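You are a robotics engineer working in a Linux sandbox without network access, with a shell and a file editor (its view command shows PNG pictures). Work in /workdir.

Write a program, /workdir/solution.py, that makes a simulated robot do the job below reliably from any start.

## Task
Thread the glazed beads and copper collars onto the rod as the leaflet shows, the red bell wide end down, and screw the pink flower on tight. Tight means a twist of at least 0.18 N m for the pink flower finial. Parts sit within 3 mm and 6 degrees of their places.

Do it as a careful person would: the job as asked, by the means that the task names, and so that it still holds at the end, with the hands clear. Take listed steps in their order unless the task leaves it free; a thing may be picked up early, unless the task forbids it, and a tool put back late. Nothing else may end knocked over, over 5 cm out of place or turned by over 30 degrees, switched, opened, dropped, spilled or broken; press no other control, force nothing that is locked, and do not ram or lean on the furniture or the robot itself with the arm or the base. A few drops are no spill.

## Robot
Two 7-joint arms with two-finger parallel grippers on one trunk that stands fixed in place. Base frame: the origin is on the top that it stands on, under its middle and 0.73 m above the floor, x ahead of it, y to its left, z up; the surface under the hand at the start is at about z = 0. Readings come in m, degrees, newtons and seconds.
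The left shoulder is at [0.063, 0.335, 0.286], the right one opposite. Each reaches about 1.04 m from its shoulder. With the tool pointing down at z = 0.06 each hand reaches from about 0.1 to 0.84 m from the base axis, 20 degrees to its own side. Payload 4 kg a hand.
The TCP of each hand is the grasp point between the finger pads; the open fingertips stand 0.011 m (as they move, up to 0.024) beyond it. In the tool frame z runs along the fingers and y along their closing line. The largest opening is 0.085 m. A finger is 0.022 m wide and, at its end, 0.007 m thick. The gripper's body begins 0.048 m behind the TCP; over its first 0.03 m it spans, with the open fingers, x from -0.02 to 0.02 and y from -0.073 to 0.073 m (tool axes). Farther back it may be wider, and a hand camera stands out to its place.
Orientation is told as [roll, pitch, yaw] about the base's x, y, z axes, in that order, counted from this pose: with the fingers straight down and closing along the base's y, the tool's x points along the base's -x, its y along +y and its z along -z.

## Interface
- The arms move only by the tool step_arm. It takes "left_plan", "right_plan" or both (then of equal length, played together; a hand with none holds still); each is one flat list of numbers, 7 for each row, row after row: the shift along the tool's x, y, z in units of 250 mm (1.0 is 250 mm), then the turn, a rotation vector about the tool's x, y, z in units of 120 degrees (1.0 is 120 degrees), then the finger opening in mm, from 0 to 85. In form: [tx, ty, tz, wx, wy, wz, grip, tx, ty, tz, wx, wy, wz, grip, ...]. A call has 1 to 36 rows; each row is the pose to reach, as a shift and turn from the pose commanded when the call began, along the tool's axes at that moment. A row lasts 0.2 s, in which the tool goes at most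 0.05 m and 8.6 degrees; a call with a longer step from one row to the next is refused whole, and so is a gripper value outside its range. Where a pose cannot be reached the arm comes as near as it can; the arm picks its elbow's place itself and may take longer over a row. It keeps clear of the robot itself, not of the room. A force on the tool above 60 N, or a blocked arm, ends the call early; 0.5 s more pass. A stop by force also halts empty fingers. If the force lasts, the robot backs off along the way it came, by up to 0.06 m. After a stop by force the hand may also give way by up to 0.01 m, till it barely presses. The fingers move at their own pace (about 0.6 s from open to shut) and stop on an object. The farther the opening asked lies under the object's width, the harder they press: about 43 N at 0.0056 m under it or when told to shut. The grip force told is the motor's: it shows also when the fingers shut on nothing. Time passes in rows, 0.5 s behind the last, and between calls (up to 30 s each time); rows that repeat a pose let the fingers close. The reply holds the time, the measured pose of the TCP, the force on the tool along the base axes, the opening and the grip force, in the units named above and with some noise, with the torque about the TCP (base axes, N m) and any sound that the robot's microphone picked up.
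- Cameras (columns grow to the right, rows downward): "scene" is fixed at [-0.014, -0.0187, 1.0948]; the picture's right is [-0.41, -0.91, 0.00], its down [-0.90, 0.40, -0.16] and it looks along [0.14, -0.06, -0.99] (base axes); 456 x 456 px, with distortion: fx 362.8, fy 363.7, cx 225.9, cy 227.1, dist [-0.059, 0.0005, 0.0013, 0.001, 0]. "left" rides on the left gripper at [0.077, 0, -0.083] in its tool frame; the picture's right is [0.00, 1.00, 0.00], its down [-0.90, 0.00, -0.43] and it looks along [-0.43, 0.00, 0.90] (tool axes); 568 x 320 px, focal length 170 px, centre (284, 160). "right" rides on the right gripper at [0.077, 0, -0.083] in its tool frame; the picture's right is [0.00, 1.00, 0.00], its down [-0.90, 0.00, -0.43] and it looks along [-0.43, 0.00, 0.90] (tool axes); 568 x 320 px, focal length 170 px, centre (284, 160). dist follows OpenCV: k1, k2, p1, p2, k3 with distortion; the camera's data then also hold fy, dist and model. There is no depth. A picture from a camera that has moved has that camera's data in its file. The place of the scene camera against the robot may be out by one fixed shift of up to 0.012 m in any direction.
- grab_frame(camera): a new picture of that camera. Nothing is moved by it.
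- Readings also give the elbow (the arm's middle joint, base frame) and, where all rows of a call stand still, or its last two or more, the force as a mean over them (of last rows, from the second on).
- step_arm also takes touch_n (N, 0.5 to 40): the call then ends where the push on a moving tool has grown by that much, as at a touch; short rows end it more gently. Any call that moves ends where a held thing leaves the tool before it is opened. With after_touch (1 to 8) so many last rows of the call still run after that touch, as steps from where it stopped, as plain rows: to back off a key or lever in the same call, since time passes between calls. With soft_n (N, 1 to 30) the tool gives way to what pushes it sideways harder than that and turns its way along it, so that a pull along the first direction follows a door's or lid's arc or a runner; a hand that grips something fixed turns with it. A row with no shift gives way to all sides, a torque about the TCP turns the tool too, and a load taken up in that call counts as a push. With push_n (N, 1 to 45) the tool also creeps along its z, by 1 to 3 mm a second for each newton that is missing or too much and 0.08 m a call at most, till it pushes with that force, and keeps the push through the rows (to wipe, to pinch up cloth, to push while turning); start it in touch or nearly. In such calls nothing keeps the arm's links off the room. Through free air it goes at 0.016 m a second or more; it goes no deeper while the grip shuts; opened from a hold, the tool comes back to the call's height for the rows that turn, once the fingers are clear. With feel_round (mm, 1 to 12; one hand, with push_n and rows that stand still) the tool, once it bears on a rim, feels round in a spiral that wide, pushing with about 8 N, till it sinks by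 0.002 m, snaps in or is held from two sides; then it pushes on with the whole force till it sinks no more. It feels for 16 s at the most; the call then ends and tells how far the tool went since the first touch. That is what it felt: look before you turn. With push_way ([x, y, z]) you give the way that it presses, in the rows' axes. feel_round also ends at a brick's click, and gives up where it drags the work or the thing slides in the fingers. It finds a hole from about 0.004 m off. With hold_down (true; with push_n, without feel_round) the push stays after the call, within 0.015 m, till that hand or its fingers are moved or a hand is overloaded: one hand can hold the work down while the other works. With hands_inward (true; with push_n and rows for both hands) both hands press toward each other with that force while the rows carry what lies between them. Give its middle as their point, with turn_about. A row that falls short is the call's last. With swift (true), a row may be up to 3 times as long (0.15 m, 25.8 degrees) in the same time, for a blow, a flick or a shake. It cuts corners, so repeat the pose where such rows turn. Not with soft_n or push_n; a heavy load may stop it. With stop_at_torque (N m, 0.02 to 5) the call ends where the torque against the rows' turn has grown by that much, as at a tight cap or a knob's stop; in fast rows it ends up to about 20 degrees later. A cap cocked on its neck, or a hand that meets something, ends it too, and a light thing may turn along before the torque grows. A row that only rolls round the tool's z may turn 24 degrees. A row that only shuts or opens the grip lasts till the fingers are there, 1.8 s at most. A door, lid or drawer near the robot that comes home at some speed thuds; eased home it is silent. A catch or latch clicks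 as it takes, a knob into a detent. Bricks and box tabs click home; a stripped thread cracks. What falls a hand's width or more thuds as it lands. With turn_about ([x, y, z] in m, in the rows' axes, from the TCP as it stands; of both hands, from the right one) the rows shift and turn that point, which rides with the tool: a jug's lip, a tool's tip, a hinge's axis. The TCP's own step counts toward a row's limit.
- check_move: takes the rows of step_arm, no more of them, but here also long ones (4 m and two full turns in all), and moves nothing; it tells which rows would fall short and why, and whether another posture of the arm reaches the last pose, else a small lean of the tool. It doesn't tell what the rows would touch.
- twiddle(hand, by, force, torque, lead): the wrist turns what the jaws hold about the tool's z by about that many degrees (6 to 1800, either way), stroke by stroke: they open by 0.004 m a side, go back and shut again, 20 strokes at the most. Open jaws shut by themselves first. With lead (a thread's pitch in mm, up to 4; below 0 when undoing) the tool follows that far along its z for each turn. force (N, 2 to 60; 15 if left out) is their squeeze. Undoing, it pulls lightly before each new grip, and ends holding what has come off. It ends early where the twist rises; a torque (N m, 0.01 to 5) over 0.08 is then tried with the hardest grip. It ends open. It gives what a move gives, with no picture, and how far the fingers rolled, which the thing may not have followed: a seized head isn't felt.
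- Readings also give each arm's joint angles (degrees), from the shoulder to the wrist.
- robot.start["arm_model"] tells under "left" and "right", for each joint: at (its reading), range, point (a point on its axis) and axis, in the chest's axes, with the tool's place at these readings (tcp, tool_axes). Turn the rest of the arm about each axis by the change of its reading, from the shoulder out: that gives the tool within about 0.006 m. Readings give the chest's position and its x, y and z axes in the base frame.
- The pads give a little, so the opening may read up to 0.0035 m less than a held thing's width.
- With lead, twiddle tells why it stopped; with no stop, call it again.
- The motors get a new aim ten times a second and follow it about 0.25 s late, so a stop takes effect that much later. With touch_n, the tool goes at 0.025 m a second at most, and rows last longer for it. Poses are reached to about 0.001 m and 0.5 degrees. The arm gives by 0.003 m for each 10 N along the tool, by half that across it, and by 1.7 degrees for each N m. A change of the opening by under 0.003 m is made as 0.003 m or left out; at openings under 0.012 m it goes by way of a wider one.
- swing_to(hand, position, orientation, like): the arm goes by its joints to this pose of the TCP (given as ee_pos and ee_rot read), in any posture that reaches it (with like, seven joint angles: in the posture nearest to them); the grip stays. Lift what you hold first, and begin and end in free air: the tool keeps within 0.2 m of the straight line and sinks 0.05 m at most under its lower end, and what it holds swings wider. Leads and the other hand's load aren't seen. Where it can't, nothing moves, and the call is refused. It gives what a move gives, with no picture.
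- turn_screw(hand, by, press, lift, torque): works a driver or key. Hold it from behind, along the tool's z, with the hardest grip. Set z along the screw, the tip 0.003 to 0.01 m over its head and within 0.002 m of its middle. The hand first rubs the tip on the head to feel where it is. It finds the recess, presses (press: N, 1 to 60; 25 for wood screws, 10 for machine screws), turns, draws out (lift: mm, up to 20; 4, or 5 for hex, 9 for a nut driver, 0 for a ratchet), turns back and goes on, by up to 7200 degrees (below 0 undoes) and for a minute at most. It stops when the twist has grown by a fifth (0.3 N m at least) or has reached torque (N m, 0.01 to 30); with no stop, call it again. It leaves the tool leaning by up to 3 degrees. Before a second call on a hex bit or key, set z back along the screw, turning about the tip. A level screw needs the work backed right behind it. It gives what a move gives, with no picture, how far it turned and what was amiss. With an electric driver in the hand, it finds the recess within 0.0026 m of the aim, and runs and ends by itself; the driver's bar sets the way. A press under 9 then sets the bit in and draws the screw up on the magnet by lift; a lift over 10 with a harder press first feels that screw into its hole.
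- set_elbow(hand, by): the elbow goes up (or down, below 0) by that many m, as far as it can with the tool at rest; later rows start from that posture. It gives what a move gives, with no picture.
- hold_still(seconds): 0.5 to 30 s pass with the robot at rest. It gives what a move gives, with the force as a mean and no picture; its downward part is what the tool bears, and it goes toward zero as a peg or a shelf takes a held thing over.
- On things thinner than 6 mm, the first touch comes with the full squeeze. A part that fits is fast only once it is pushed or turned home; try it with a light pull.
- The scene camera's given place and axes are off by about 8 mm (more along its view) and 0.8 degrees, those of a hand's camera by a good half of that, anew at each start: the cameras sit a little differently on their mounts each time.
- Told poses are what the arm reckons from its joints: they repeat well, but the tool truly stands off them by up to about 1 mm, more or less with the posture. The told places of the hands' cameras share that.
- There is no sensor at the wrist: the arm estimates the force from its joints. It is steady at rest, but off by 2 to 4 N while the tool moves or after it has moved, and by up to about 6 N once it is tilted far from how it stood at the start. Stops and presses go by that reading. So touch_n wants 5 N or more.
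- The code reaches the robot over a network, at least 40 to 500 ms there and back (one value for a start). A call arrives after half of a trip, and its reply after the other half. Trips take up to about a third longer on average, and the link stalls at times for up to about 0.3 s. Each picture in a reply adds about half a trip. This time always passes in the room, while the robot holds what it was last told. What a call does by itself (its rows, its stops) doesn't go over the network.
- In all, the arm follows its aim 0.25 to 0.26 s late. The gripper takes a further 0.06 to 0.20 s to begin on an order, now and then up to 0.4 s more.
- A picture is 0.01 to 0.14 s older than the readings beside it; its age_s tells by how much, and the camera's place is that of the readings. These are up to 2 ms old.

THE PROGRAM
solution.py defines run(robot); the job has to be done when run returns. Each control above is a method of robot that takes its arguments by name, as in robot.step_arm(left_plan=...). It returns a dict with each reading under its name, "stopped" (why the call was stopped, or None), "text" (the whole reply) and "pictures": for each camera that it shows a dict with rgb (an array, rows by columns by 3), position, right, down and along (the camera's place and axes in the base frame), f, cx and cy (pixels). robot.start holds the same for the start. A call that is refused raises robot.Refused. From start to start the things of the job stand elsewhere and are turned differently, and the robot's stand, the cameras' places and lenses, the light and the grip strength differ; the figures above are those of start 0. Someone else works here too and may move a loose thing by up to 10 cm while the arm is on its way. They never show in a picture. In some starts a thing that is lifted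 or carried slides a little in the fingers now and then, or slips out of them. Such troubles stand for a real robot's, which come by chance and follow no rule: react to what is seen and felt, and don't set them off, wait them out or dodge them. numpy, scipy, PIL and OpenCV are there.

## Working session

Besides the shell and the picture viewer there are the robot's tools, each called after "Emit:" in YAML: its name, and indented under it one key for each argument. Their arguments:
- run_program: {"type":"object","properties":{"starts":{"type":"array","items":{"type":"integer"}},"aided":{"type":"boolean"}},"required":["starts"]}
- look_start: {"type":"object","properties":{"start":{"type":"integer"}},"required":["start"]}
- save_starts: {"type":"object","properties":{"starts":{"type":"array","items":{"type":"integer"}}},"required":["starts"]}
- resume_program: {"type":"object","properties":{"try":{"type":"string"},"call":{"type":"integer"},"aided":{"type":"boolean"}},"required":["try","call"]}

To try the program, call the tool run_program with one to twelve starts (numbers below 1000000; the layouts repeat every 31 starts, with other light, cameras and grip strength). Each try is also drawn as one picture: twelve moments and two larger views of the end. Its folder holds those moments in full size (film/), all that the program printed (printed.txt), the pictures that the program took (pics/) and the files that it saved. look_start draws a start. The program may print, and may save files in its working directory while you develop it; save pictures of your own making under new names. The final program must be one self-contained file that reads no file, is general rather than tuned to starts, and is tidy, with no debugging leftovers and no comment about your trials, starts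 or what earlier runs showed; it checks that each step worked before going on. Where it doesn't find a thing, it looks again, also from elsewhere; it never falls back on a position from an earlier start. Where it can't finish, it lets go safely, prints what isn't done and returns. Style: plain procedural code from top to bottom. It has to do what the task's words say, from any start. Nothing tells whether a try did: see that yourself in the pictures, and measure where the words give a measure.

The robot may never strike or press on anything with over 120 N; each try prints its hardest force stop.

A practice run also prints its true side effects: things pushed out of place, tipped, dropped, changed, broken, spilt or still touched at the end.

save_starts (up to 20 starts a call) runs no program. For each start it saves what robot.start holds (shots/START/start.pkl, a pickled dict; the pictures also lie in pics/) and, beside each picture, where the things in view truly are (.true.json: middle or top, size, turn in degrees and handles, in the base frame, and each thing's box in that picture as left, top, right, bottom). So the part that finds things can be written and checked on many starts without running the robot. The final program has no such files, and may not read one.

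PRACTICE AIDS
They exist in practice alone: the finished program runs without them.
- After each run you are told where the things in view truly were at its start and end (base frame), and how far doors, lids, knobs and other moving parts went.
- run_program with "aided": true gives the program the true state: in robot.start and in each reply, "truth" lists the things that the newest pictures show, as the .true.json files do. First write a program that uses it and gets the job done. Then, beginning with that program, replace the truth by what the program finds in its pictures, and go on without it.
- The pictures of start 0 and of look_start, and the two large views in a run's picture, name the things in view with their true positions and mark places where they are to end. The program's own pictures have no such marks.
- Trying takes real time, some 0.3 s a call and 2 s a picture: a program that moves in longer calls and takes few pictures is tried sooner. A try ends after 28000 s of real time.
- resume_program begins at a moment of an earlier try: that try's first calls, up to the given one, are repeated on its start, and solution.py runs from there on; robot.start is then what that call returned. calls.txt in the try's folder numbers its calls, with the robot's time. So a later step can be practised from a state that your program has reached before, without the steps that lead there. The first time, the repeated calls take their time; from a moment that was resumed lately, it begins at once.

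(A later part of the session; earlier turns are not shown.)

```bash
cd /workdir; cat src/d_motion.py; cat work/aided_task.py; cat work/truthjob.py
```

```text
# ---------------------------------------------------------------- moving

class Trouble(Exception):
    """A step did not work; the message says what was seen or felt."""


def place_of(job, hand):
    return np.array(job["reading"][hand + "_ee_pos"])


def axes_of(job, hand):
    turn = Rotation.from_euler("xyz", job["reading"][hand + "_ee_rot"], degrees=True)
    return turn.as_matrix() * [-1, 1, -1]


def rows_through(job, hand, places, axes, pace):
    """Rows that take the TCP through the places, at most pace apart, turning it evenly to axes."""
    start, was = place_of(job, hand), job["axes"][hand]
    turn = np.degrees(Rotation.from_matrix(was.T @ axes).as_rotvec())
    path = [start]
    for place in places:
        count = max(np.linalg.norm(place - path[-1]) / pace,
                    np.linalg.norm(turn) / len(places) / (160 * pace), 1)
        path += list(np.linspace(path[-1], place, int(np.ceil(count)) + 1)[1:])
    return [[*(was.T @ (place - start) / 0.25), *(turn * (i + 1) / (len(path) - 1) / 120),
             job["opening"][hand]] for i, place in enumerate(path[1:])]


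def flat_plan(hand, rows):
    return {hand + "_plan": [float(number) for row in rows for number in row]}


def in_reach(job, hand, places, axes=None):
    """Whether the arm could follow these places from its present posture."""
    rows = rows_through(job, hand, places, job["axes"][hand] if axes is None else axes, 0.5)
    return "fall short" not in job["robot"].check_move(**flat_plan(hand, rows))["text"]


def move(job, hand, places, axes=None, pace=0.04, **options):
    """Go through the places in straight lines; tell whether the hand got there unstopped."""
    axes = job["axes"][hand] if axes is None else axes
    rows = rows_through(job, hand, places, axes, pace)
    job["reading"] = job["robot"].step_arm(**flat_plan(hand, rows), **options)
    off = np.degrees(Rotation.from_matrix(axes.T @ axes_of(job, hand)).magnitude())
    job["axes"][hand] = axes if off < 1.5 else axes_of(job, hand)
    return (not job["reading"]["stopped"] and off < 1.5
            and np.linalg.norm(place_of(job, hand) - places[-1]) < 0.004)


def shift(job, hand, by, **options):
    return move(job, hand, [place_of(job, hand) + by], **options)


def settle(job, hand, place, within=0.0005):
    """Take up what the arm has left over on its way to a place."""
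    for _ in range(3):
        if np.linalg.norm(place_of(job, hand) - place) > within:
            move(job, hand, [place])


def set_jaws(job, hand, opening):
    """Open or shut the jaws where they are and tell how wide they then stand."""
    job["opening"][hand] = min(85.0, 1000 * opening)
    row = [0, 0, 0, 0, 0, 0, job["opening"][hand]]
    job["reading"] = job["robot"].step_arm(**flat_plan(hand, [row, row]))
    return job["reading"][hand + "_width"]


def rise(job, hand):
    """Go straight up to the travel height."""
    climb = TRAVEL_Z - place_of(job, hand)[2]
    if climb > 0.005:
        shift(job, hand, climb * UP)
    if place_of(job, hand)[2] < TRAVEL_Z - 0.03:
        raise Trouble(f"the {hand} hand could not rise")


def swing(job, hand, place, axes, joints=None):
    """Bring a raised hand to a raised pose, in a known posture; tell whether it got there."""
    if joints is None:
        joints = best_posture(hand, place[None], axes)[1]
        joints = None if joints is None else joints[0]
    like = {} if joints is None else {"like": joints.tolist()}
    turn = Rotation.from_matrix(axes * [-1, 1, -1]).as_euler("xyz", degrees=True)
    try:
        job["reading"] = job["robot"].swing_to(hand=hand, position=place.tolist(),
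                                               orientation=turn.tolist(), **like)
    except job["robot"].Refused:
        return in_reach(job, hand, [place], axes) and move(job, hand, [place], axes)
    there = not job["reading"]["stopped"] and np.linalg.norm(place_of(job, hand) - place) < 0.01
    job["axes"][hand] = axes if there else axes_of(job, hand)
    return there


def go_to_view(job, hand, view):
    """Swing to a pose given as (x, y, z, azimuth, lean) for the left hand, mirrored for the right."""
    x, y, z, azimuth, lean = view
    rise(job, hand)
    return swing(job, hand, np.array([x, SIDE[hand] * y, z]), aim(SIDE[hand] * azimuth, lean))


def park(job, hand):
    """Put a hand away to its own side."""
    away = np.array([PARKED[0], SIDE[hand] * PARKED[1], PARKED[2]])
    if np.linalg.norm(place_of(job, hand) - away) > 0.02:
        go_to_view(job, hand, PARKED)


def travel(job, hand, place, axes, joints=None):
    """With the other hand parked, rise and swing to a raised pose, if need be by way of the middle."""
    park(job, HANDS[hand == "left"])
    rise(job, hand)
    return (swing(job, hand, place, axes, joints)
            or go_to_view(job, hand, MIDWAY) and swing(job, hand, place, axes, joints))

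import pickle,time
LOG=[]
def snap(job,hand,tag,**kw):
    r=job['robot'].grab_frame(camera=hand)
    rd={k:v for k,v in job['reading'].items() if k not in('pictures','truth','text')}
    LOG.append(dict(h=hand,tag=tag,pic=r['pictures'][hand],truth=r['truth'],read=rd,**kw))
    return r['truth']
def near(truth,kind,at):
    c=[o for o in truth if kind_of(o['name'])==kind]
    if not c: return None
    return min(c,key=lambda o:np.linalg.norm(np.array(o['centre'])-at))
def say(job,hand,*a):
    r=job['reading']; print('%.0f'%r['clock'],*a,'|',hand,r[hand+'_ee_pos'],r[hand+'_force'],r[hand+'_width'],np.int32(r[hand+'_joint angles']),str(r['stopped'])[:110],r.get('heard',''))
def rod_grip(job,hand,lean):
    best=None
    for az in range(0,360,10):
        axes=aim(az,lean); g=job['rod']-axes@pad_point(0.05,0.014,lean)*[1,1,0]
        way=np.array([g+z*UP for z in np.linspace(0.055 if lean else 0.26,TRAVEL_Z,6)])
        s,j=best_posture(hand,way,axes)
        if j is None: continue
        pts=way[:,None]+hand_points(0.072,0.02)@axes.T
        gap=min(gap_to_trunk(pts).min(),np.maximum(job["room"][map_cells(pts)], pts[..., 2] - TALLEST).min())
        c=s+4*max(0,1-gap/0.04)**2+(abs(j[0,6])/200 if lean else abs(j[0,6]*SIDE[hand]+100)/100)
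        if best is None or c<best['cost']: best=dict(cost=c,azimuth=az,axes=axes,way=way,joints=j[-1])
    return best
def take(job,part,leans):
    kind=part['kind'];w,h,b=SIZE[kind]
    for g in plan_grips(job,part,leans)[:8]:
        hand=g['hand']
        ok=travel(job,hand,g['way'][-1],g['axes'],g['joints']); say(job,hand,'travel',kind,g['azimuth'],g['lean'],'gap %.3f cost %.1f'%(g['gap'],g['cost']),np.int32(g['joints']),ok)
        if ok and in_reach(job,hand,[g['way'][2],g['way'][0],g['way'][2],g['way'][-1]]): break
        print('  not in reach')
    else: return None
    job['opening'][hand]=1000*(w+SPARE_OPENING)
    move(job,hand,[g['way'][2]])
    o=near(snap(job,hand,'hover',kind=kind),kind,part['at'])
    d=np.array(o['centre'])-part['at']
    if np.linalg.norm(d)>0.004 or o['tilt']>5:
        print('MOVED',kind,part['at'],o); part['at']=np.array(o['centre']); rise(job,hand); return None
    ok=move(job,hand,[g['way'][0]+0.004*UP],touch_n=8); settle(job,hand,g['way'][0]); say(job,hand,'down',ok,np.round(g['way'][0],4))
    set_jaws(job,hand,w-0.012); say(job,hand,'shut')
    o=near(snap(job,hand,'shut',kind=kind),kind,part['at']); print('   ',o['centre'],o['tilt'],'was',part['at'])
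    off=axes_of(job,hand).T@(part['at']-place_of(job,hand))
    ok=move(job,hand,[g['way'][2],g['way'][-1]],pace=0.03); say(job,hand,'lifted',ok)
    return dict(hand=hand,lean=g['lean'],off=off,part=part)
def run(robot):
    try: work(robot)
    finally:
        pickle.dump(LOG,open('log.pkl','wb'))
        print('.'*1500)
def lost(job,held):
    hand=held['hand'];kind=held['part']['kind']
    if job['reading'][hand+'_width']>SIZE[kind][0]-0.007: return False
    say(job,hand,'LOST',kind); job['reading']=job['robot'].hold_still(seconds=2); set_jaws(job,hand,0.085)
    for v in (SURVEY[2],SURVEY[0]):
        go_to_view(job,hand,v); T=snap(job,hand,'lost',kind=kind); print([o for o in T if kind_of(o['name'])==kind])
    known=[p['at'] for p in job['parts'] if p is not held['part']]+[job['rod']]
    c=[o for o in T if kind_of(o['name'])==kind and min(np.linalg.norm((np.array(o['centre'])-k)[:2]) for k in known)>0.005]
    if c: held['part']['at']=np.array(c[0]['centre'])
    if not c or c[0]['tilt']%180>5: raise Trouble('lost')
    return True
def work(robot):
    job={'robot':robot,'reading':robot.start,'opening':{h:85. for h in HANDS}}
    job['axes']={h:axes_of(job,h) for h in HANDS}
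    things=[]
    for h in HANDS: rise(job,h)
    for h in HANDS: park(job,h); say(job,h,'park')
    for h in HANDS:
        for v in SURVEY:
            ok=go_to_view(job,h,v); say(job,h,'view',ok)
            for o in snap(job,h,'survey'):
                if not any(p['name']==o['name'] and p['centre']==o['centre'] for p in things): things.append(o)
    job.update(truth_job(things)); print(len(job['parts']),'parts')
    top=BASE_TOP
    for kind in ORDER:
      for attempt in range(4):
        w,h,b=SIZE[kind]; lean=0 if kind=='flower' else LEAN
        part=[p for p in job['parts'] if p['kind']==kind][0]
        gs=plan_grips(job,part,[lean])
        if not gs or gs[0]['cost']>3.5:
            print('needs staging',kind); return
        held=take(job,part,[lean])
        if held is None or lost(job,held): continue
        hand=held['hand']; g=rod_grip(job,hand,lean)
        ok=travel(job,hand,g['way'][-1],g['axes'],g['joints']); say(job,hand,'at rod',ok,g['azimuth'],np.int32(g['joints']))
        if lost(job,held): continue
        def tcp(z): return job['rod']+(z+h/2)*UP-g['axes']@held['off']
        for side in (0.03,0):
            move(job,hand,[tcp(ROD_TOP+0.035)+side*g['axes'][:,1]],pace=0.03)
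            T=snap(job,hand,'rod',kind=kind)
        if lost(job,held): continue
        o=near(T,kind,job['rod']+0.3*UP); exp=place_of(job,hand)+axes_of(job,hand)@held['off']
        print('    held',o['centre'],o['tilt'],'err',np.round(1000*axes_of(job,hand).T@(o['centre']-exp),1))
        if np.linalg.norm(o['centre']-exp)>0.0018:
            print('SLID'); held['off']=axes_of(job,hand).T@(o['centre']-place_of(job,hand))
        job['rod'][:2]=[o for o in T if 'base' in o['name']][0]['centre'][:2]
        move(job,hand,[tcp(ROD_TOP+0.004)],pace=0.02); settle(job,hand,tcp(ROD_TOP+0.004)); say(job,hand,'over',np.round(tcp(ROD_TOP+0.004),4))
        ok=shift(job,hand,(top-0.004-ROD_TOP-0.004)*UP,touch_n=7)
        say(job,hand,'seat %.4f want %.4f'%((place_of(job,hand)+g['axes']@held['off'])[2]-h/2,top))
        snap(job,hand,'seat',kind=kind)
        if kind=='flower':
            for k in range(2):
                r=job['reading']=robot.twiddle(hand=hand,by=1500,force=20,torque=0.28,lead=1.25); say(job,hand,'twiddle',r.get('fingers rolled'),r.get('strokes'),r[hand+'_torque'])
                print([(o['name'],o['centre'],o['yaw']) for o in snap(job,hand,'screw',kind=kind) if 'base' in o['name'] or 'pink' in o['name']])
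                if r['stopped']: break
            job['axes'][hand]=axes_of(job,hand); job['opening'][hand]=70
        else:
            set_jaws(job,hand,w+0.016)
            shift(job,hand,0.05*outward(g['azimuth'])+0.04*UP)
            o=near(snap(job,hand,'stack',kind=kind),kind,job['rod']+(top+h/2)*UP); print('    sits',o['centre'],o['tilt'])
        rise(job,hand)
        job['parts']=[p for p in job['parts'] if p is not part]; top+=h
        break
    g=rod_grip(job,hand,LEAN); job['opening'][hand]=85
    travel(job,hand,g['way'][-1]+0.06*outward(g['azimuth']),g['axes'],g['joints']); shift(job,hand,-0.11*UP); snap(job,hand,'final'); park(job,hand)
def kind_of(name):
    w=name.split()
    if 'collar' in w: return 'collar'
    if 'finial' in w: return 'flower'
    if 'bead' in w: return w[0]
def truth_room(things):
    X,Y=np.meshgrid(MAP_CORNER[0]+MAP_CELL*np.arange(MAP_SHAPE[0]),MAP_CORNER[1]+MAP_CELL*np.arange(MAP_SHAPE[1]),indexing='ij')
    B=np.zeros(MAP_SHAPE,bool)
    for o in things:
        c=o['centre']
        if 'jar' in o['name']: B|=np.hypot(X-c[0],Y-c[1])<0.046
        if 'leaflet' in o['name']:
            a=np.radians(o['yaw']);u=(X-c[0])*np.cos(a)+(Y-c[1])*np.sin(a);v=-(X-c[0])*np.sin(a)+(Y-c[1])*np.cos(a)
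            B|=(abs(u)<.213)&(abs(v)<.1)
    return ndimage.distance_transform_edt(~B)*MAP_CELL-MAP_CELL
def truth_job(things):
    job={'parts':[{'kind':kind_of(o['name']),'at':np.array(o['centre'])} for o in things if kind_of(o['name'])]}
    job['rod']=np.array([o['centre'][:2]+[0.] for o in things if 'base' in o['name']][0])
    job['room']=truth_room(things)
    return job
```

```bash
cd /workdir; for s in 0 2 16 19 21 28; do echo "== $s"; grep -E "MOVED|SLID|LOST|not in reach|held|twiddle" runs/007_start$s/printed.txt | cut -c1-260; done
```

```text
== 0
    held [0.311, -0.196, 0.305] 0 err [-1.   0.1  0.1]
    held [0.31, -0.195, 0.297] 0 err [-0.3  0.8 -0.1]
    held [0.31, -0.195, 0.31] 1 err [-0.8  0.5 -0.2]
    held [0.31, -0.194, 0.3] 1 err [-0.5  0.3 -0.5]
    held [0.309, -0.195, 0.296] 1 err [-0.  -1.   0.3]
    held [0.311, -0.195, 0.306] 0 err [-1.   0.4  0.4]
    held [0.309, -0.194, 0.304] 0 err [ 0.4 -0.3 -0.6]
    held [0.309, -0.194, 0.296] 1 err [ 0.3 -0.5 -0.1]
    held [0.31, -0.194, 0.304] 0 err [ 0.7  0.9 -0.4]
    held [0.31, -0.195, 0.3] 0 err [-0.1  0.4 -0.4]
    held [0.309, -0.195, 0.304] 1 err [-0.   0.2  0.5]
580 twiddle 1010.0 6 [0.08, 0.06, 0.11] | left [0.3096, -0.1946, 0.2704] [0.3, -0.3, 0.1] 0.074 [ 45  47 -49  54  33  90 166] None 
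640 twiddle 710.0 5 [0.07, -0.09, 0.14] | left [0.3098, -0.1949, 0.2685] [-0.9, 0.0, 0.4] 0.0736 [ 45  46 -47  55  32  88 157] None 
== 2
    held [0.293, 0.138, 0.304] 0 err [0.5 1.  0.1]
    held [0.293, 0.137, 0.296] 0 err [ 0.8 -0.5  0.8]
    held [0.292, 0.137, 0.31] 1 err [ 1.4  0.2 -1.4]
SLID
243 LOST green | left [0.4724, 0.296, 0.3603] [-0.2, 0.5, -0.6] 0.0444 [-19  10   1  96 -36  77 -79] None 
    held [0.291, 0.137, 0.299] 0 err [ 2.4  1.3 -1.2]
SLID
    held [0.292, 0.136, 0.293] 4 err [ 3.4 -0.8  2.4]
SLID
    held [0.294, 0.137, 0.305] 0 err [-0.4 -0.7  0.6]
    held [0.293, 0.138, 0.303] 0 err [ 0.5  0.8 -0.5]
    held [0.293, 0.137, 0.296] 0 err [ 1.4 -0.7  1.1]
SLID
    held [0.293, 0.138, 0.303] 0 err [0.6 0.3 0.2]
    held [0.293, 0.138, 0.3] 0 err [ 0.4  0.4 -0.6]
    held [0.293, 0.139, 0.304] 0 err [ 1.  -0.4  0.7]
672 twiddle 970.0 6 [0.04, -0.01, 0.01] | left [0.2941, 0.1378, 0.2693] [-0.3, -1.0, -0.6] 0.0728 [ 22   2 -17 111   1  66 148] None 
733 twiddle 720.0 5 [0.13, 0.05, 0.15] | left [0.2938, 0.1379, 0.2665] [-0.3, -1.2, -1.2] 0.0724 [ 17   3 -23 111   1  65 148] None 
== 16
    held [0.293, 0.138, 0.306] 0 err [ 0.1 -0.1 -0.9]
    held [0.293, 0.137, 0.296] 0 err [ 1.6 -0.5 -0.3]
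    held [0.294, 0.136, 0.296] 0 err [ 9.4 -1.2 11.4]
SLID
    held [0.293, 0.137, 0.299] 1 err [ 0.9  0.2 -0.8]
281 lifted False | left [0.1528, -0.1896, 0.2028] [1.0, 1.7, 1.1] 0.0092 [ 58  38  -3  83 -35  69 -65] stopped in row 7 (left hand): the held thing left the tool; the commanded pose is now the measured one thud
281 LOST collar | left [0.1528, -0.1896, 0.2028] [1.0, 1.7, 1.1] 0.0092 [ 58  38  -3  83 -35  69 -65] stopped in row 7 (left hand): the held thing left the tool; the commanded pose is now the measured one thud
    held [0.293, 0.138, 0.297] 0 err [ 0.4  0.4 -0.5]
    held [0.294, 0.137, 0.3] 5 err [ 3.8 -0.7  3.8]
SLID
    held [0.293, 0.137, 0.303] 0 err [ 0.6 -0.3 -0.6]
    held [0.292, 0.138, 0.297] 0 err [ 0.7  0.3 -0.5]
    held [0.294, 0.138, 0.305] 1 err [-0.7  0.3  0.1]
    held [0.293, 0.136, 0.301] 1 err [ 0.9 -0.9 -1.3]
SLID
    held [0.293, 0.137, 0.304] 1 err [0.1 0.  0.9]
628 twiddle 970.0 6 [-0.35, 0.0, 0.02] | left [0.2934, 0.138, 0.2705] [0.3, 1.0, -0.2] 0.0699 [ 17   2 -21 111   0  66 151] None 
690 twiddle 720.0 5 [-0.23, 0.11, 0.1] | left [0.2943, 0.1378, 0.2688] [0.9, 0.5, -1.4] 0.0699 [ 14   3 -25 111   0  66 150] None 
== 19
    held [0.279, -0.081, 0.305] 0 err [-0.7  0.5  0. ]
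    held [0.279, -0.081, 0.296] 0 err [0.7 0.4 0.5]
    held [0.278, -0.081, 0.31] 0 err [0.7 0.6 0.2]
    held [0.28, -0.081, 0.298] 0 err [-0.3  0.5  0.9]
    held [0.28, -0.081, 0.295] 0 err [ 1.6 -0.2  0.4]
    held [0.278, -0.081, 0.305] 0 err [0.  0.6 0.1]
    held [0.279, -0.08, 0.303] 1 err [ 0.2 -0.   0.3]
    held [0.278, -0.082, 0.296] 0 err [ 0.  -0.3  0.2]
    held [0.278, -0.082, 0.304] 1 err [0.  1.7 0.1]
    held [0.279, -0.081, 0.3] 2 err [-0.3  0.7  0.4]
    held [0.279, -0.082, 0.304] 1 err [-0.2 -0.9  0.7]
629 twiddle 980.0 6 [0.0, -0.09, 0.04] | right [0.2793, -0.081, 0.2691] [-0.3, -0.2, -0.5] 0.07 [  43    5   -4  108    0   65 -158] None 
689 twiddle 710.0 5 [-0.06, -0.05, -0.06] | right [0.2793, -0.0811, 0.2676] [0.1, 0.5, -0.7] 0.07 [  39    6   -9  107    1   65 -149] None 
== 21
    held [0.296, 0.137, 0.306] 1 err [-0.8 -1.6 -0.6]
SLID
149 lifted False | right [0.1581, 0.2682, 0.1465] [-1.4, 1.2, 1.7] 0.0089 [  62   35  -14  104  -34   12 -120] stopped in row 5 (right hand): the held thing left the tool; the commanded pose is now the measured one 
149 LOST collar | right [0.1581, 0.2682, 0.1465] [-1.4, 1.2, 1.7] 0.0089 [  62   35  -14  104  -34   12 -120] stopped in row 5 (right hand): the held thing left the tool; the commanded pose is now the measured one 
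    held [0.294, 0.137, 0.296] 1 err [-0.  -0.7  1.4]
    held [0.293, 0.138, 0.311] 0 err [0.1 0.6 0. ]
292 LOST green | left [0.5809, 0.3854, 0.359] [1.2, -1.0, -0.6] 0.0437 [-24  32   1  62 -34  94 -74] None 
    held [0.294, 0.137, 0.299] 2 err [ 1.1 -0.6 -0.3]
    held [0.294, 0.137, 0.295] 0 err [ 0.5 -0.7  1. ]
    held [0.294, 0.138, 0.306] 0 err [-0.5 -0.3 -0.6]
    held [0.294, 0.137, 0.304] 0 err [-0.4 -0.6 -1.1]
    held [0.295, 0.138, 0.296] 1 err [ 0.1 -1.2  0.6]
    held [0.295, 0.138, 0.305] 1 err [-0.5 -0.9 -0.3]
    held [0.294, 0.138, 0.302] 1 err [-1.2 -0.2 -0.5]
    held [0.294, 0.139, 0.304] 1 err [ 0.9  0.4 -0.4]
682 twiddle 970.0 6 [-0.05, 0.45, -0.04] | left [0.293, 0.1382, 0.2692] [2.7, 0.0, 1.8] 0.0703 [ 17   3 -21 111   0  66 150] None 
742 twiddle 720.0 5 [0.15, 0.36, -0.16] | left [0.2928, 0.138, 0.2664] [1.6, -1.1, 1.8] 0.0703 [ 14   3 -26 111   1  66 149] None 
== 28
    held [0.209, -0.095, 0.305] 0 err [-0.  -0.1  0. ]
    held [0.209, -0.095, 0.297] 0 err [-0.3 -0.5 -0.1]
    held [0.21, -0.095, 0.31] 1 err [ 0.2 -0.2 -0.1]
    held [0.209, -0.094, 0.3] 0 err [-0.7 -0.  -0.2]
297 LOST collar | right [0.3915, -0.2303, 0.3605] [0.1, 2.4, -1.0] 0.0092 [39 14 -3 90 29 95 54] None 
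    held [0.209, -0.095, 0.296] 0 err [ 0.2  0.1 -0.2]
    held [0.21, -0.093, 0.305] 0 err [ 0.1 -0.3  0.1]
    held [0.209, -0.094, 0.303] 0 err [-0.9 -0.3  0.1]
    held [0.21, -0.094, 0.296] 0 err [0.7 0.5 0.3]
    held [0.21, -0.095, 0.304] 0 err [-0.3  0.4 -0.5]
    held [0.209, -0.094, 0.3] 0 err [-0.4 -0.2  0.6]
    held [0.21, -0.095, 0.304] 0 err [ 0.2  0.3 -0.3]
686 twiddle 970.0 6 [-0.19, 0.12, 0.08] | right [0.2099, -0.0948, 0.269] [1.2, 1.2, -0.9] 0.0747 [  33    0  -23  114    0   66 -147] None 
747 twiddle 720.0 5 [-0.07, 0.32, 0.1] | right [0.2101, -0.0955, 0.267] [1.0, 0.6, -0.3] 0.0747 [  29    0  -27  115    0   65 -147] None 
```

```bash
cd /workdir; cut -c1-220 runs/007_start0/printed.txt | head -70
```

```text
10 park | left [0.2002, 0.5797, 0.4198] [0.2, -0.5, 0.9] 0.0852 [-57  -7   3  92   0  89   0] None 
18 park | right [0.2004, -0.5805, 0.4203] [0.5, -0.8, 0.8] 0.0852 [-56  -7   3  92   0  89   0] None 
26 view True | left [0.4499, 0.3301, 0.4198] [-0.5, -0.9, 0.2] 0.0852 [   5   17    0   65    7  106 -143] None 
37 view True | left [0.3601, 0.1397, 0.4401] [-0.1, 0.4, -1.4] 0.0852 [ 13   0 -10  83  -9  89  50] None 
44 view True | left [0.2404, 0.1301, 0.4201] [0.6, -0.5, 1.5] 0.0852 [ 52  -9  -2  94   6  90 -54] None 
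48 view True | left [0.3604, 0.2597, 0.36] [0.8, 2.4, -0.7] 0.0852 [ -6  10   4  92 -23  96 -48] None 
52 view True | left [0.1995, 0.5805, 0.4203] [-0.3, -1.1, -0.3] 0.0852 [-59  -7   1  92   0  89   1] None 
60 view True | right [0.4497, -0.3295, 0.4196] [1.5, -1.0, 0.5] 0.0852 [   5   17    0   65    6  106 -143] None 
71 view True | right [0.3596, -0.1396, 0.4396] [-0.1, -1.0, -0.5] 0.0852 [16  0 -7 83 -9 89 50] None 
78 view True | right [0.2398, -0.1302, 0.4204] [0.8, -0.7, -0.6] 0.0852 [ 52  -9  -2  94   6  90 -54] None 
82 view True | right [0.36, -0.2599, 0.3602] [-0.8, -1.2, 0.8] 0.0852 [ -7  10   2  92 -22  96 -48] None 
85 view True | right [0.1995, -0.5803, 0.42] [1.1, -0.2, 0.0] 0.0852 [-59  -7   2  92   0  89   1] None 
11 parts
92 travel blue 10 35.0 gap 0.039 cost 0.0 [ 54  18   0  84 -31  93 -61] True | left [0.1407, -0.0617, 0.3597] [0.2, 0.0, 0.0] 0.0852 [ 53  19  -1  84 -30  93 -62] None 
101 down True [ 0.1406 -0.0618  0.0245] | left [0.1406, -0.0616, 0.024] [0.8, -0.2, 0.0] 0.0724 [ 51  48  -5 107 -38  47 -32] None 
102 shut | left [0.1407, -0.0617, 0.0241] [0.7, 0.2, 0.0] 0.054 [ 51  48  -5 107 -38  47 -32] None 
    [0.134, -0.063, 0.014] 0 was [ 0.134 -0.063  0.014]
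106 lifted True | left [0.1398, -0.062, 0.3601] [0.1, 0.6, -2.3] 0.054 [ 52  19  -3  83 -30  92 -63] None 
117 at rod True 160 [ 80  22   0  79  33  64 108] | left [0.3032, -0.1921, 0.3602] [0.6, -1.4, -0.1] 0.054 [ 80  22   0  78  33  64 108] None 
    held [0.311, -0.196, 0.305] 0 err [-1.   0.1  0.1]
122 over [ 0.3035 -0.1928  0.2841] | left [0.3034, -0.1931, 0.2842] [-0.3, -0.5, -0.6] 0.054 [ 82  25   2  88  36  53 101] None 
132 seat 0.0317 want 0.0320 | left [0.304, -0.1929, 0.0558] [0.4, 0.2, 5.0] 0.054 [ 91  46  16 102  53  23  70] None 
    sits [0.311, -0.195, 0.046] 0
150 travel collar 50 35.0 gap 0.028 cost 0.0 [-16  17   0  85  31  91  62] True | right [0.3615, -0.5861, 0.3597] [2.1, -0.4, 1.5] 0.0852 [-18  17  -2  85  32  92  62] None 
158 down True [ 0.3615 -0.5867  0.0285] | right [0.3618, -0.5868, 0.0287] [3.2, -0.3, 1.4] 0.0372 [-13  47   4 109  40  46  32] None 
160 shut | right [0.3617, -0.5868, 0.0286] [3.1, -0.4, 1.4] 0.0208 [-13  47   4 109  40  46  32] None 
    [0.357, -0.592, 0.006] 0 was [ 0.357 -0.592  0.006]
163 lifted True | right [0.3606, -0.5861, 0.3609] [2.2, -1.0, -0.5] 0.0208 [-15  17   0  86  31  91  63] None 
167 at rod True 110 [58  8  0 98 26 96 48] | right [0.3072, -0.1877, 0.3599] [2.7, -0.8, -0.8] 0.0208 [56  8 -2 98 26 96 48] None 
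    held [0.31, -0.195, 0.297] 0 err [-0.3  0.8 -0.1]
173 over [ 0.3078 -0.1883  0.2881] | right [0.308, -0.1879, 0.2882] [1.6, -0.3, -1.4] 0.0208 [ 58  12   0 107  26  84  43] None 
182 seat 0.0605 want 0.0600 | right [0.308, -0.1879, 0.0886] [2.3, -0.6, -0.1] 0.0208 [ 60  34   2 122  33  51  24] stopped in row 6 (right hand): the force on the tool changed by as much as was asked; the commanded pose
    sits [0.31, -0.195, 0.066] 0
192 travel yellow 0 35.0 gap 0.019 cost 1.3 [  2  -1   0 108  -1 107  -2] True | right [0.1716, -0.3159, 0.3603] [1.7, -1.5, 2.0] 0.0376 [ 11  -1   8 108  -1 107  -3] None 
200 down True [ 0.1717 -0.316   0.0257] | right [0.1712, -0.317, 0.0251] [1.5, -2.3, 3.5] 0.0644 [  6  43   5 136  -7  35   6] None 
202 shut | right [0.1712, -0.317, 0.0254] [1.5, -2.5, 4.4] 0.0472 [  6  43   5 136  -7  35   6] None 
    [0.167, -0.317, 0.019] 1 was [ 0.167 -0.316  0.019]
205 lifted True | right [0.1714, -0.3158, 0.3597] [2.4, -1.3, 1.5] 0.0472 [  9  -1   7 109  -1 107  -3] None 
209 at rod True 110 [58  8  0 98 26 96 48] | right [0.3074, -0.1875, 0.3603] [3.3, -0.8, -2.1] 0.0472 [58  8  0 98 26 96 48] None 
    held [0.31, -0.195, 0.31] 1 err [-0.8  0.5 -0.2]
213 over [ 0.3095 -0.1907  0.2854] | right [0.3098, -0.1904, 0.2856] [2.3, 0.0, -1.7] 0.0472 [ 57  12   0 108  27  84  42] None 
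215 seat 0.2390 want 0.0710 | right [0.3094, -0.1908, 0.2644] [0.5, -1.0, -1.5] 0.0472 [ 57  13   0 110  27  80  41] stopped in row 1 (right hand): the force on the tool changed by as much as was asked; the commanded pos
    sits [0.31, -0.196, 0.09] 0
222 travel green 140 35.0 gap 0.032 cost 0.0 [69 29  0 68 32 94 69] True | right [0.3745, 0.0404, 0.3596] [1.3, -1.0, -2.5] 0.064 [68 29 -1 68 33 95 69] None 
229 down True [0.3746 0.0399 0.0245] | right [0.3745, 0.04, 0.0244] [0.8, 0.1, -1.1] 0.072 [70 53  0 91 40 55 41] None 
230 shut | right [0.3745, 0.0403, 0.0247] [1.0, 0.2, -0.9] 0.054 [70 53  0 92 40 55 41] None 
    [0.378, 0.037, 0.008] 1 was [0.378 0.037 0.008]
234 lifted True | right [0.3741, 0.0391, 0.3602] [0.9, -0.8, -1.5] 0.054 [67 29 -3 68 34 95 68] None 
236 at rod True 110 [58  8  0 98 26 96 48] | right [0.3072, -0.1884, 0.3597] [1.3, -0.1, -0.9] 0.054 [59  7  1 98 26 96 49] None 
    held [0.31, -0.194, 0.3] 1 err [-0.5  0.3 -0.5]
242 over [ 0.3086 -0.1904  0.2847] | right [0.3082, -0.1904, 0.2846] [2.4, -0.6, -1.1] 0.054 [ 58  11   0 108  26  83  43] None 
249 seat 0.1087 want 0.1090 | right [0.3085, -0.1899, 0.1334] [1.7, -0.9, 0.2] 0.054 [ 59  28   1 121  31  58  29] stopped in row 4 (right hand): the force on the tool changed by as much as was asked; the commanded pose 
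    sits [0.31, -0.195, 0.117] 0
261 travel collar 280 35.0 gap 0.057 cost 0.7 [-70   3   0 103  -5 107  -9] True | right [0.1358, -0.463, 0.36] [0.2, -1.2, 0.4] 0.072 [-64   3   6 103  -5 107  -8] None 
268 down True [ 0.1362 -0.4629  0.0285] | right [0.1365, -0.4631, 0.0286] [-0.4, -1.7, 1.5] 0.0372 [-67  42   4 130 -11  42   3] None 
269 shut | right [0.1365, -0.4632, 0.0288] [-0.4, -1.7, 2.0] 0.0204 [-67  42   4 130 -11  42   3] None 
    [0.135, -0.455, 0.006] 1 was [ 0.135 -0.456  0.006]
273 lifted True | right [0.1358, -0.4621, 0.3594] [-0.6, -1.9, -0.9] 0.0204 [-62   3   9 104  -5 107  -8] None 
279 at rod True 110 [58  8  0 98 26 96 48] | right [0.307, -0.1881, 0.3598] [2.2, -0.8, -0.7] 0.0204 [58  8  0 98 26 96 49] None 
    held [0.309, -0.195, 0.296] 1 err [-0.  -1.   0.3]
284 over [ 0.3072 -0.1881  0.2883] | right [0.3071, -0.1879, 0.2885] [1.1, -1.1, -0.9] 0.0204 [ 58  12   0 107  26  84  42] None 
291 seat 0.1253 want 0.1250 | right [0.3075, -0.1883, 0.1536] [1.6, -1.5, 0.2] 0.0204 [ 59  25   1 119  30  61  30] stopped in row 4 (right hand): the force on the tool changed by as much as was asked; the commanded pose
    sits [0.31, -0.195, 0.131] 0
298 travel red 80 35.0 gap 0.023 cost 0.0 [21 14  0 89 29 94 55] True | right [0.4107, -0.3511, 0.3599] [1.8, -1.4, 0.4] 0.0372 [22 14  0 89 29 95 55] None 
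308 down True [ 0.4107 -0.3508  0.0251] | right [0.411, -0.3515, 0.0248] [1.5, -1.3, 0.5] 0.0684 [ 24  46   3 113  38  46  25] None 
309 shut | right [0.4111, -0.3515, 0.025] [1.6, -1.3, 0.7] 0.052 [ 23  46   3 113  38  46  25] None 
    [0.41, -0.356, 0.014] 0 was [ 0.41  -0.355  0.014]
312 lifted True | right [0.41, -0.3507, 0.3603] [1.8, -0.6, -0.2] 0.052 [20 14 -1 89 29 95 55] None 
315 at rod True 110 [58  8  0 98 26 96 48] | right [0.3068, -0.1881, 0.3602] [2.8, -1.5, -1.1] 0.052 [57  8 -1 98 26 96 48] None 
    held [0.311, -0.195, 0.306] 0 err [-1.   0.4  0.4]
```

```bash
cd /workdir; for s in 0 2 16 19 21 28; do echo "== $s"; grep -E " seat " runs/007_start$s/printed.txt | awk '{printf "%s/%s ", $3,$5} END {print ""}'; done; echo; grep -B8 -A6 "LOST" runs/007_start2/printed.txt | cut -c1-330; echo ======; grep -B8 -A6 "LOST" runs/007_start28/printed.txt | cut -c1-330
```

```text
== 0
0.0317/0.0320 0.0605/0.0600 0.2390/0.0710 0.1087/0.1090 0.1253/0.1250 0.1356/0.1360 0.1637/0.1640 0.1884/0.1880 0.1990/0.1990 0.2246/0.2250 0.2495/0.2430 
== 2
0.0323/0.0320 0.0604/0.0600 0.0710/0.0710 0.1086/0.1090 0.1246/0.1250 0.1360/0.1360 0.1637/0.1640 0.1871/0.1880 0.1991/0.1990 0.2250/0.2250 0.2505/0.2430 
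== 16
0.0324/0.0320 0.0603/0.0600 0.0710/0.0710 0.1088/0.1090 0.1253/0.1250 0.2173/0.1360 0.1639/0.1640 0.1886/0.1880 0.1994/0.1990 0.2239/0.2250 0.2502/0.2430 
== 19
0.0320/0.0320 0.0607/0.0600 0.0713/0.0710 0.1092/0.1090 0.1256/0.1250 0.1360/0.1360 0.1640/0.1640 0.1885/0.1880 0.1992/0.1990 0.2249/0.2250 0.2502/0.2430 
== 21
0.0327/0.0320 0.0605/0.0600 0.0709/0.0710 0.1099/0.1090 0.1256/0.1250 0.1350/0.1360 0.1634/0.1640 0.1881/0.1880 0.1984/0.1990 0.2244/0.2250 0.2499/0.2430 
== 28
0.0319/0.0320 0.0603/0.0600 0.0709/0.0710 0.2384/0.1090 0.1256/0.1250 0.1358/0.1360 0.1642/0.1640 0.1887/0.1880 0.1991/0.1990 0.2249/0.2250 0.2501/0.2430 

210 over [0.2916 0.1354 0.2856] | left [0.2914, 0.1358, 0.2858] [-1.0, -0.8, -0.1] 0.0472 [ 68  11  -2 109  30  80  48] None 
219 seat 0.0710 want 0.0710 | left [0.2913, 0.1351, 0.0966] [0.1, -0.2, 0.8] 0.0472 [ 70  32   0 124  39  50  26] stopped in row 5 (left hand): the force on the tool changed by as much as was asked; the commanded pose now li 
    sits [0.293, 0.138, 0.09] 0
232 travel green 110 35.0 gap 0.026 cost 0.0 [-20  10   0  95 -36  77 -80] True | left [0.4723, 0.2961, 0.3598] [-0.9, -0.2, -1.7] 0.0643 [-20  10   0  96 -36  77 -79] None 
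238 down True [0.4725 0.2962 0.0245] | left [0.4726, 0.2964, 0.0245] [0.2, 0.3, -0.9] 0.0724 [-28  45 -10 120 -63  30 -28] None 
240 shut | left [0.4726, 0.2963, 0.0245] [0.2, 0.3, -0.9] 0.0444 [-28  46 -10 120 -63  30 -28] None 
    [0.537, 0.246, 0.008] 0 was [0.474 0.292 0.008]
243 lifted True | left [0.4724, 0.296, 0.3603] [-0.2, 0.5, -0.6] 0.0444 [-19  10   1  96 -36  77 -79] None 
243 LOST green | left [0.4724, 0.296, 0.3603] [-0.2, 0.5, -0.6] 0.0444 [-19  10   1  96 -36  77 -79] None 
[{'name': 'green flat bead', 'centre': [0.537, 0.246, 0.008], 'size': [0.056, 0.056, 0.016], 'yaw': -96.0, 'tilt': 0, 'foot_top_z': [0.0, 0.016]}]
[{'name': 'green flat bead', 'centre': [0.537, 0.246, 0.008], 'size': [0.056, 0.056, 0.016], 'yaw': -96.0, 'tilt': 0, 'foot_top_z': [0.0, 0.016]}]
262 travel green 80 35.0 gap 0.039 cost 0.0 [-10  29   0  67 -32  95 -68] True | left [0.5382, 0.2501, 0.3596] [-0.3, 0.8, -1.5] 0.0848 [-11  29  -1  68 -32  95 -69] None 
271 down True [0.5378 0.2504 0.0245] | left [0.5378, 0.2497, 0.0248] [-1.0, 1.2, -0.6] 0.0721 [-12  53  -2  91 -38  55 -41] None 
272 shut | left [0.5379, 0.2498, 0.0248] [-0.7, 1.2, -0.6] 0.0555 [-12  53  -2  91 -38  55 -41] None 
    [0.537, 0.246, 0.008] 0 was [0.537 0.246 0.008]
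======
271 over [ 0.2142 -0.0965  0.2845] | right [0.2133, -0.0962, 0.284] [1.2, 0.8, -1.2] 0.0545 [ 27  12  -1 107 -25  85 -40] None 
273 seat 0.2384 want 0.1090 | right [0.2146, -0.0962, 0.2629] [1.7, -0.2, -0.1] 0.0545 [ 27  14  -1 109 -25  81 -38] stopped in row 1 (right hand): the force on the tool changed by as much as was asked; the commanded pose now l 
    sits [0.211, -0.094, 0.117] 0
284 travel collar 100 35.0 gap 0.020 cost 0.0 [42 14  0 90 29 95 55] True | right [0.3921, -0.2303, 0.3594] [0.6, 1.7, -1.5] 0.0725 [40 14 -2 90 29 95 54] None 
292 down True [ 0.3918 -0.2301  0.0285] | right [0.3916, -0.2299, 0.0286] [1.9, 1.9, -0.6] 0.0375 [ 43  45   2 114  39  47  23] None 
293 shut | right [0.3917, -0.2299, 0.0285] [1.8, 1.7, -0.5] 0.0092 [ 43  45   2 114  39  47  23] None 
    [0.341, -0.221, 0.006] 0 was [ 0.393 -0.237  0.006]
297 lifted True | right [0.3915, -0.2303, 0.3605] [0.1, 2.4, -1.0] 0.0092 [39 14 -3 90 29 95 54] None 
297 LOST collar | right [0.3915, -0.2303, 0.3605] [0.1, 2.4, -1.0] 0.0092 [39 14 -3 90 29 95 54] None 
[{'name': 'copper collar', 'centre': [0.209, -0.095, 0.066], 'size': [0.021, 0.021, 0.011], 'yaw': 35.0, 'tilt': 0, 'foot_top_z': [0.06, 0.071]}, {'name': 'copper collar', 'centre': [0.341, -0.221, 0.006], 'size': [0.021, 0.021, 0.011], 'yaw': 75.0, 'tilt': 0, 'foot_top_z': [0.0, 0.011]}, {'name': 'copper collar', 'centre': [0.1
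[{'name': 'copper collar', 'centre': [0.209, -0.095, 0.066], 'size': [0.021, 0.021, 0.011], 'yaw': 35.0, 'tilt': 0, 'foot_top_z': [0.06, 0.071]}, {'name': 'copper collar', 'centre': [0.341, -0.221, 0.006], 'size': [0.021, 0.021, 0.011], 'yaw': 75.0, 'tilt': 0, 'foot_top_z': [0.0, 0.011]}, {'name': 'copper collar', 'centre': [0.1
329 travel collar 50 35.0 gap 0.024 cost 0.0 [ 45  37   0  53 -34  85 -94] True | left [0.3454, -0.2152, 0.3597] [2.1, 0.9, -1.2] 0.0367 [ 44  37  -1  53 -33  85 -94] None 
338 down True [ 0.3455 -0.2157  0.0285] | left [0.3454, -0.2159, 0.0282] [-0.1, -0.6, -0.6] 0.0367 [ 42  58  -5  78 -42  48 -65] None 
339 shut | left [0.3454, -0.2159, 0.0282] [0.0, -0.5, -0.5] 0.0208 [ 42  58  -5  78 -42  48 -65] None 
    [0.341, -0.221, 0.006] 0 was [ 0.341 -0.221  0.006]
```

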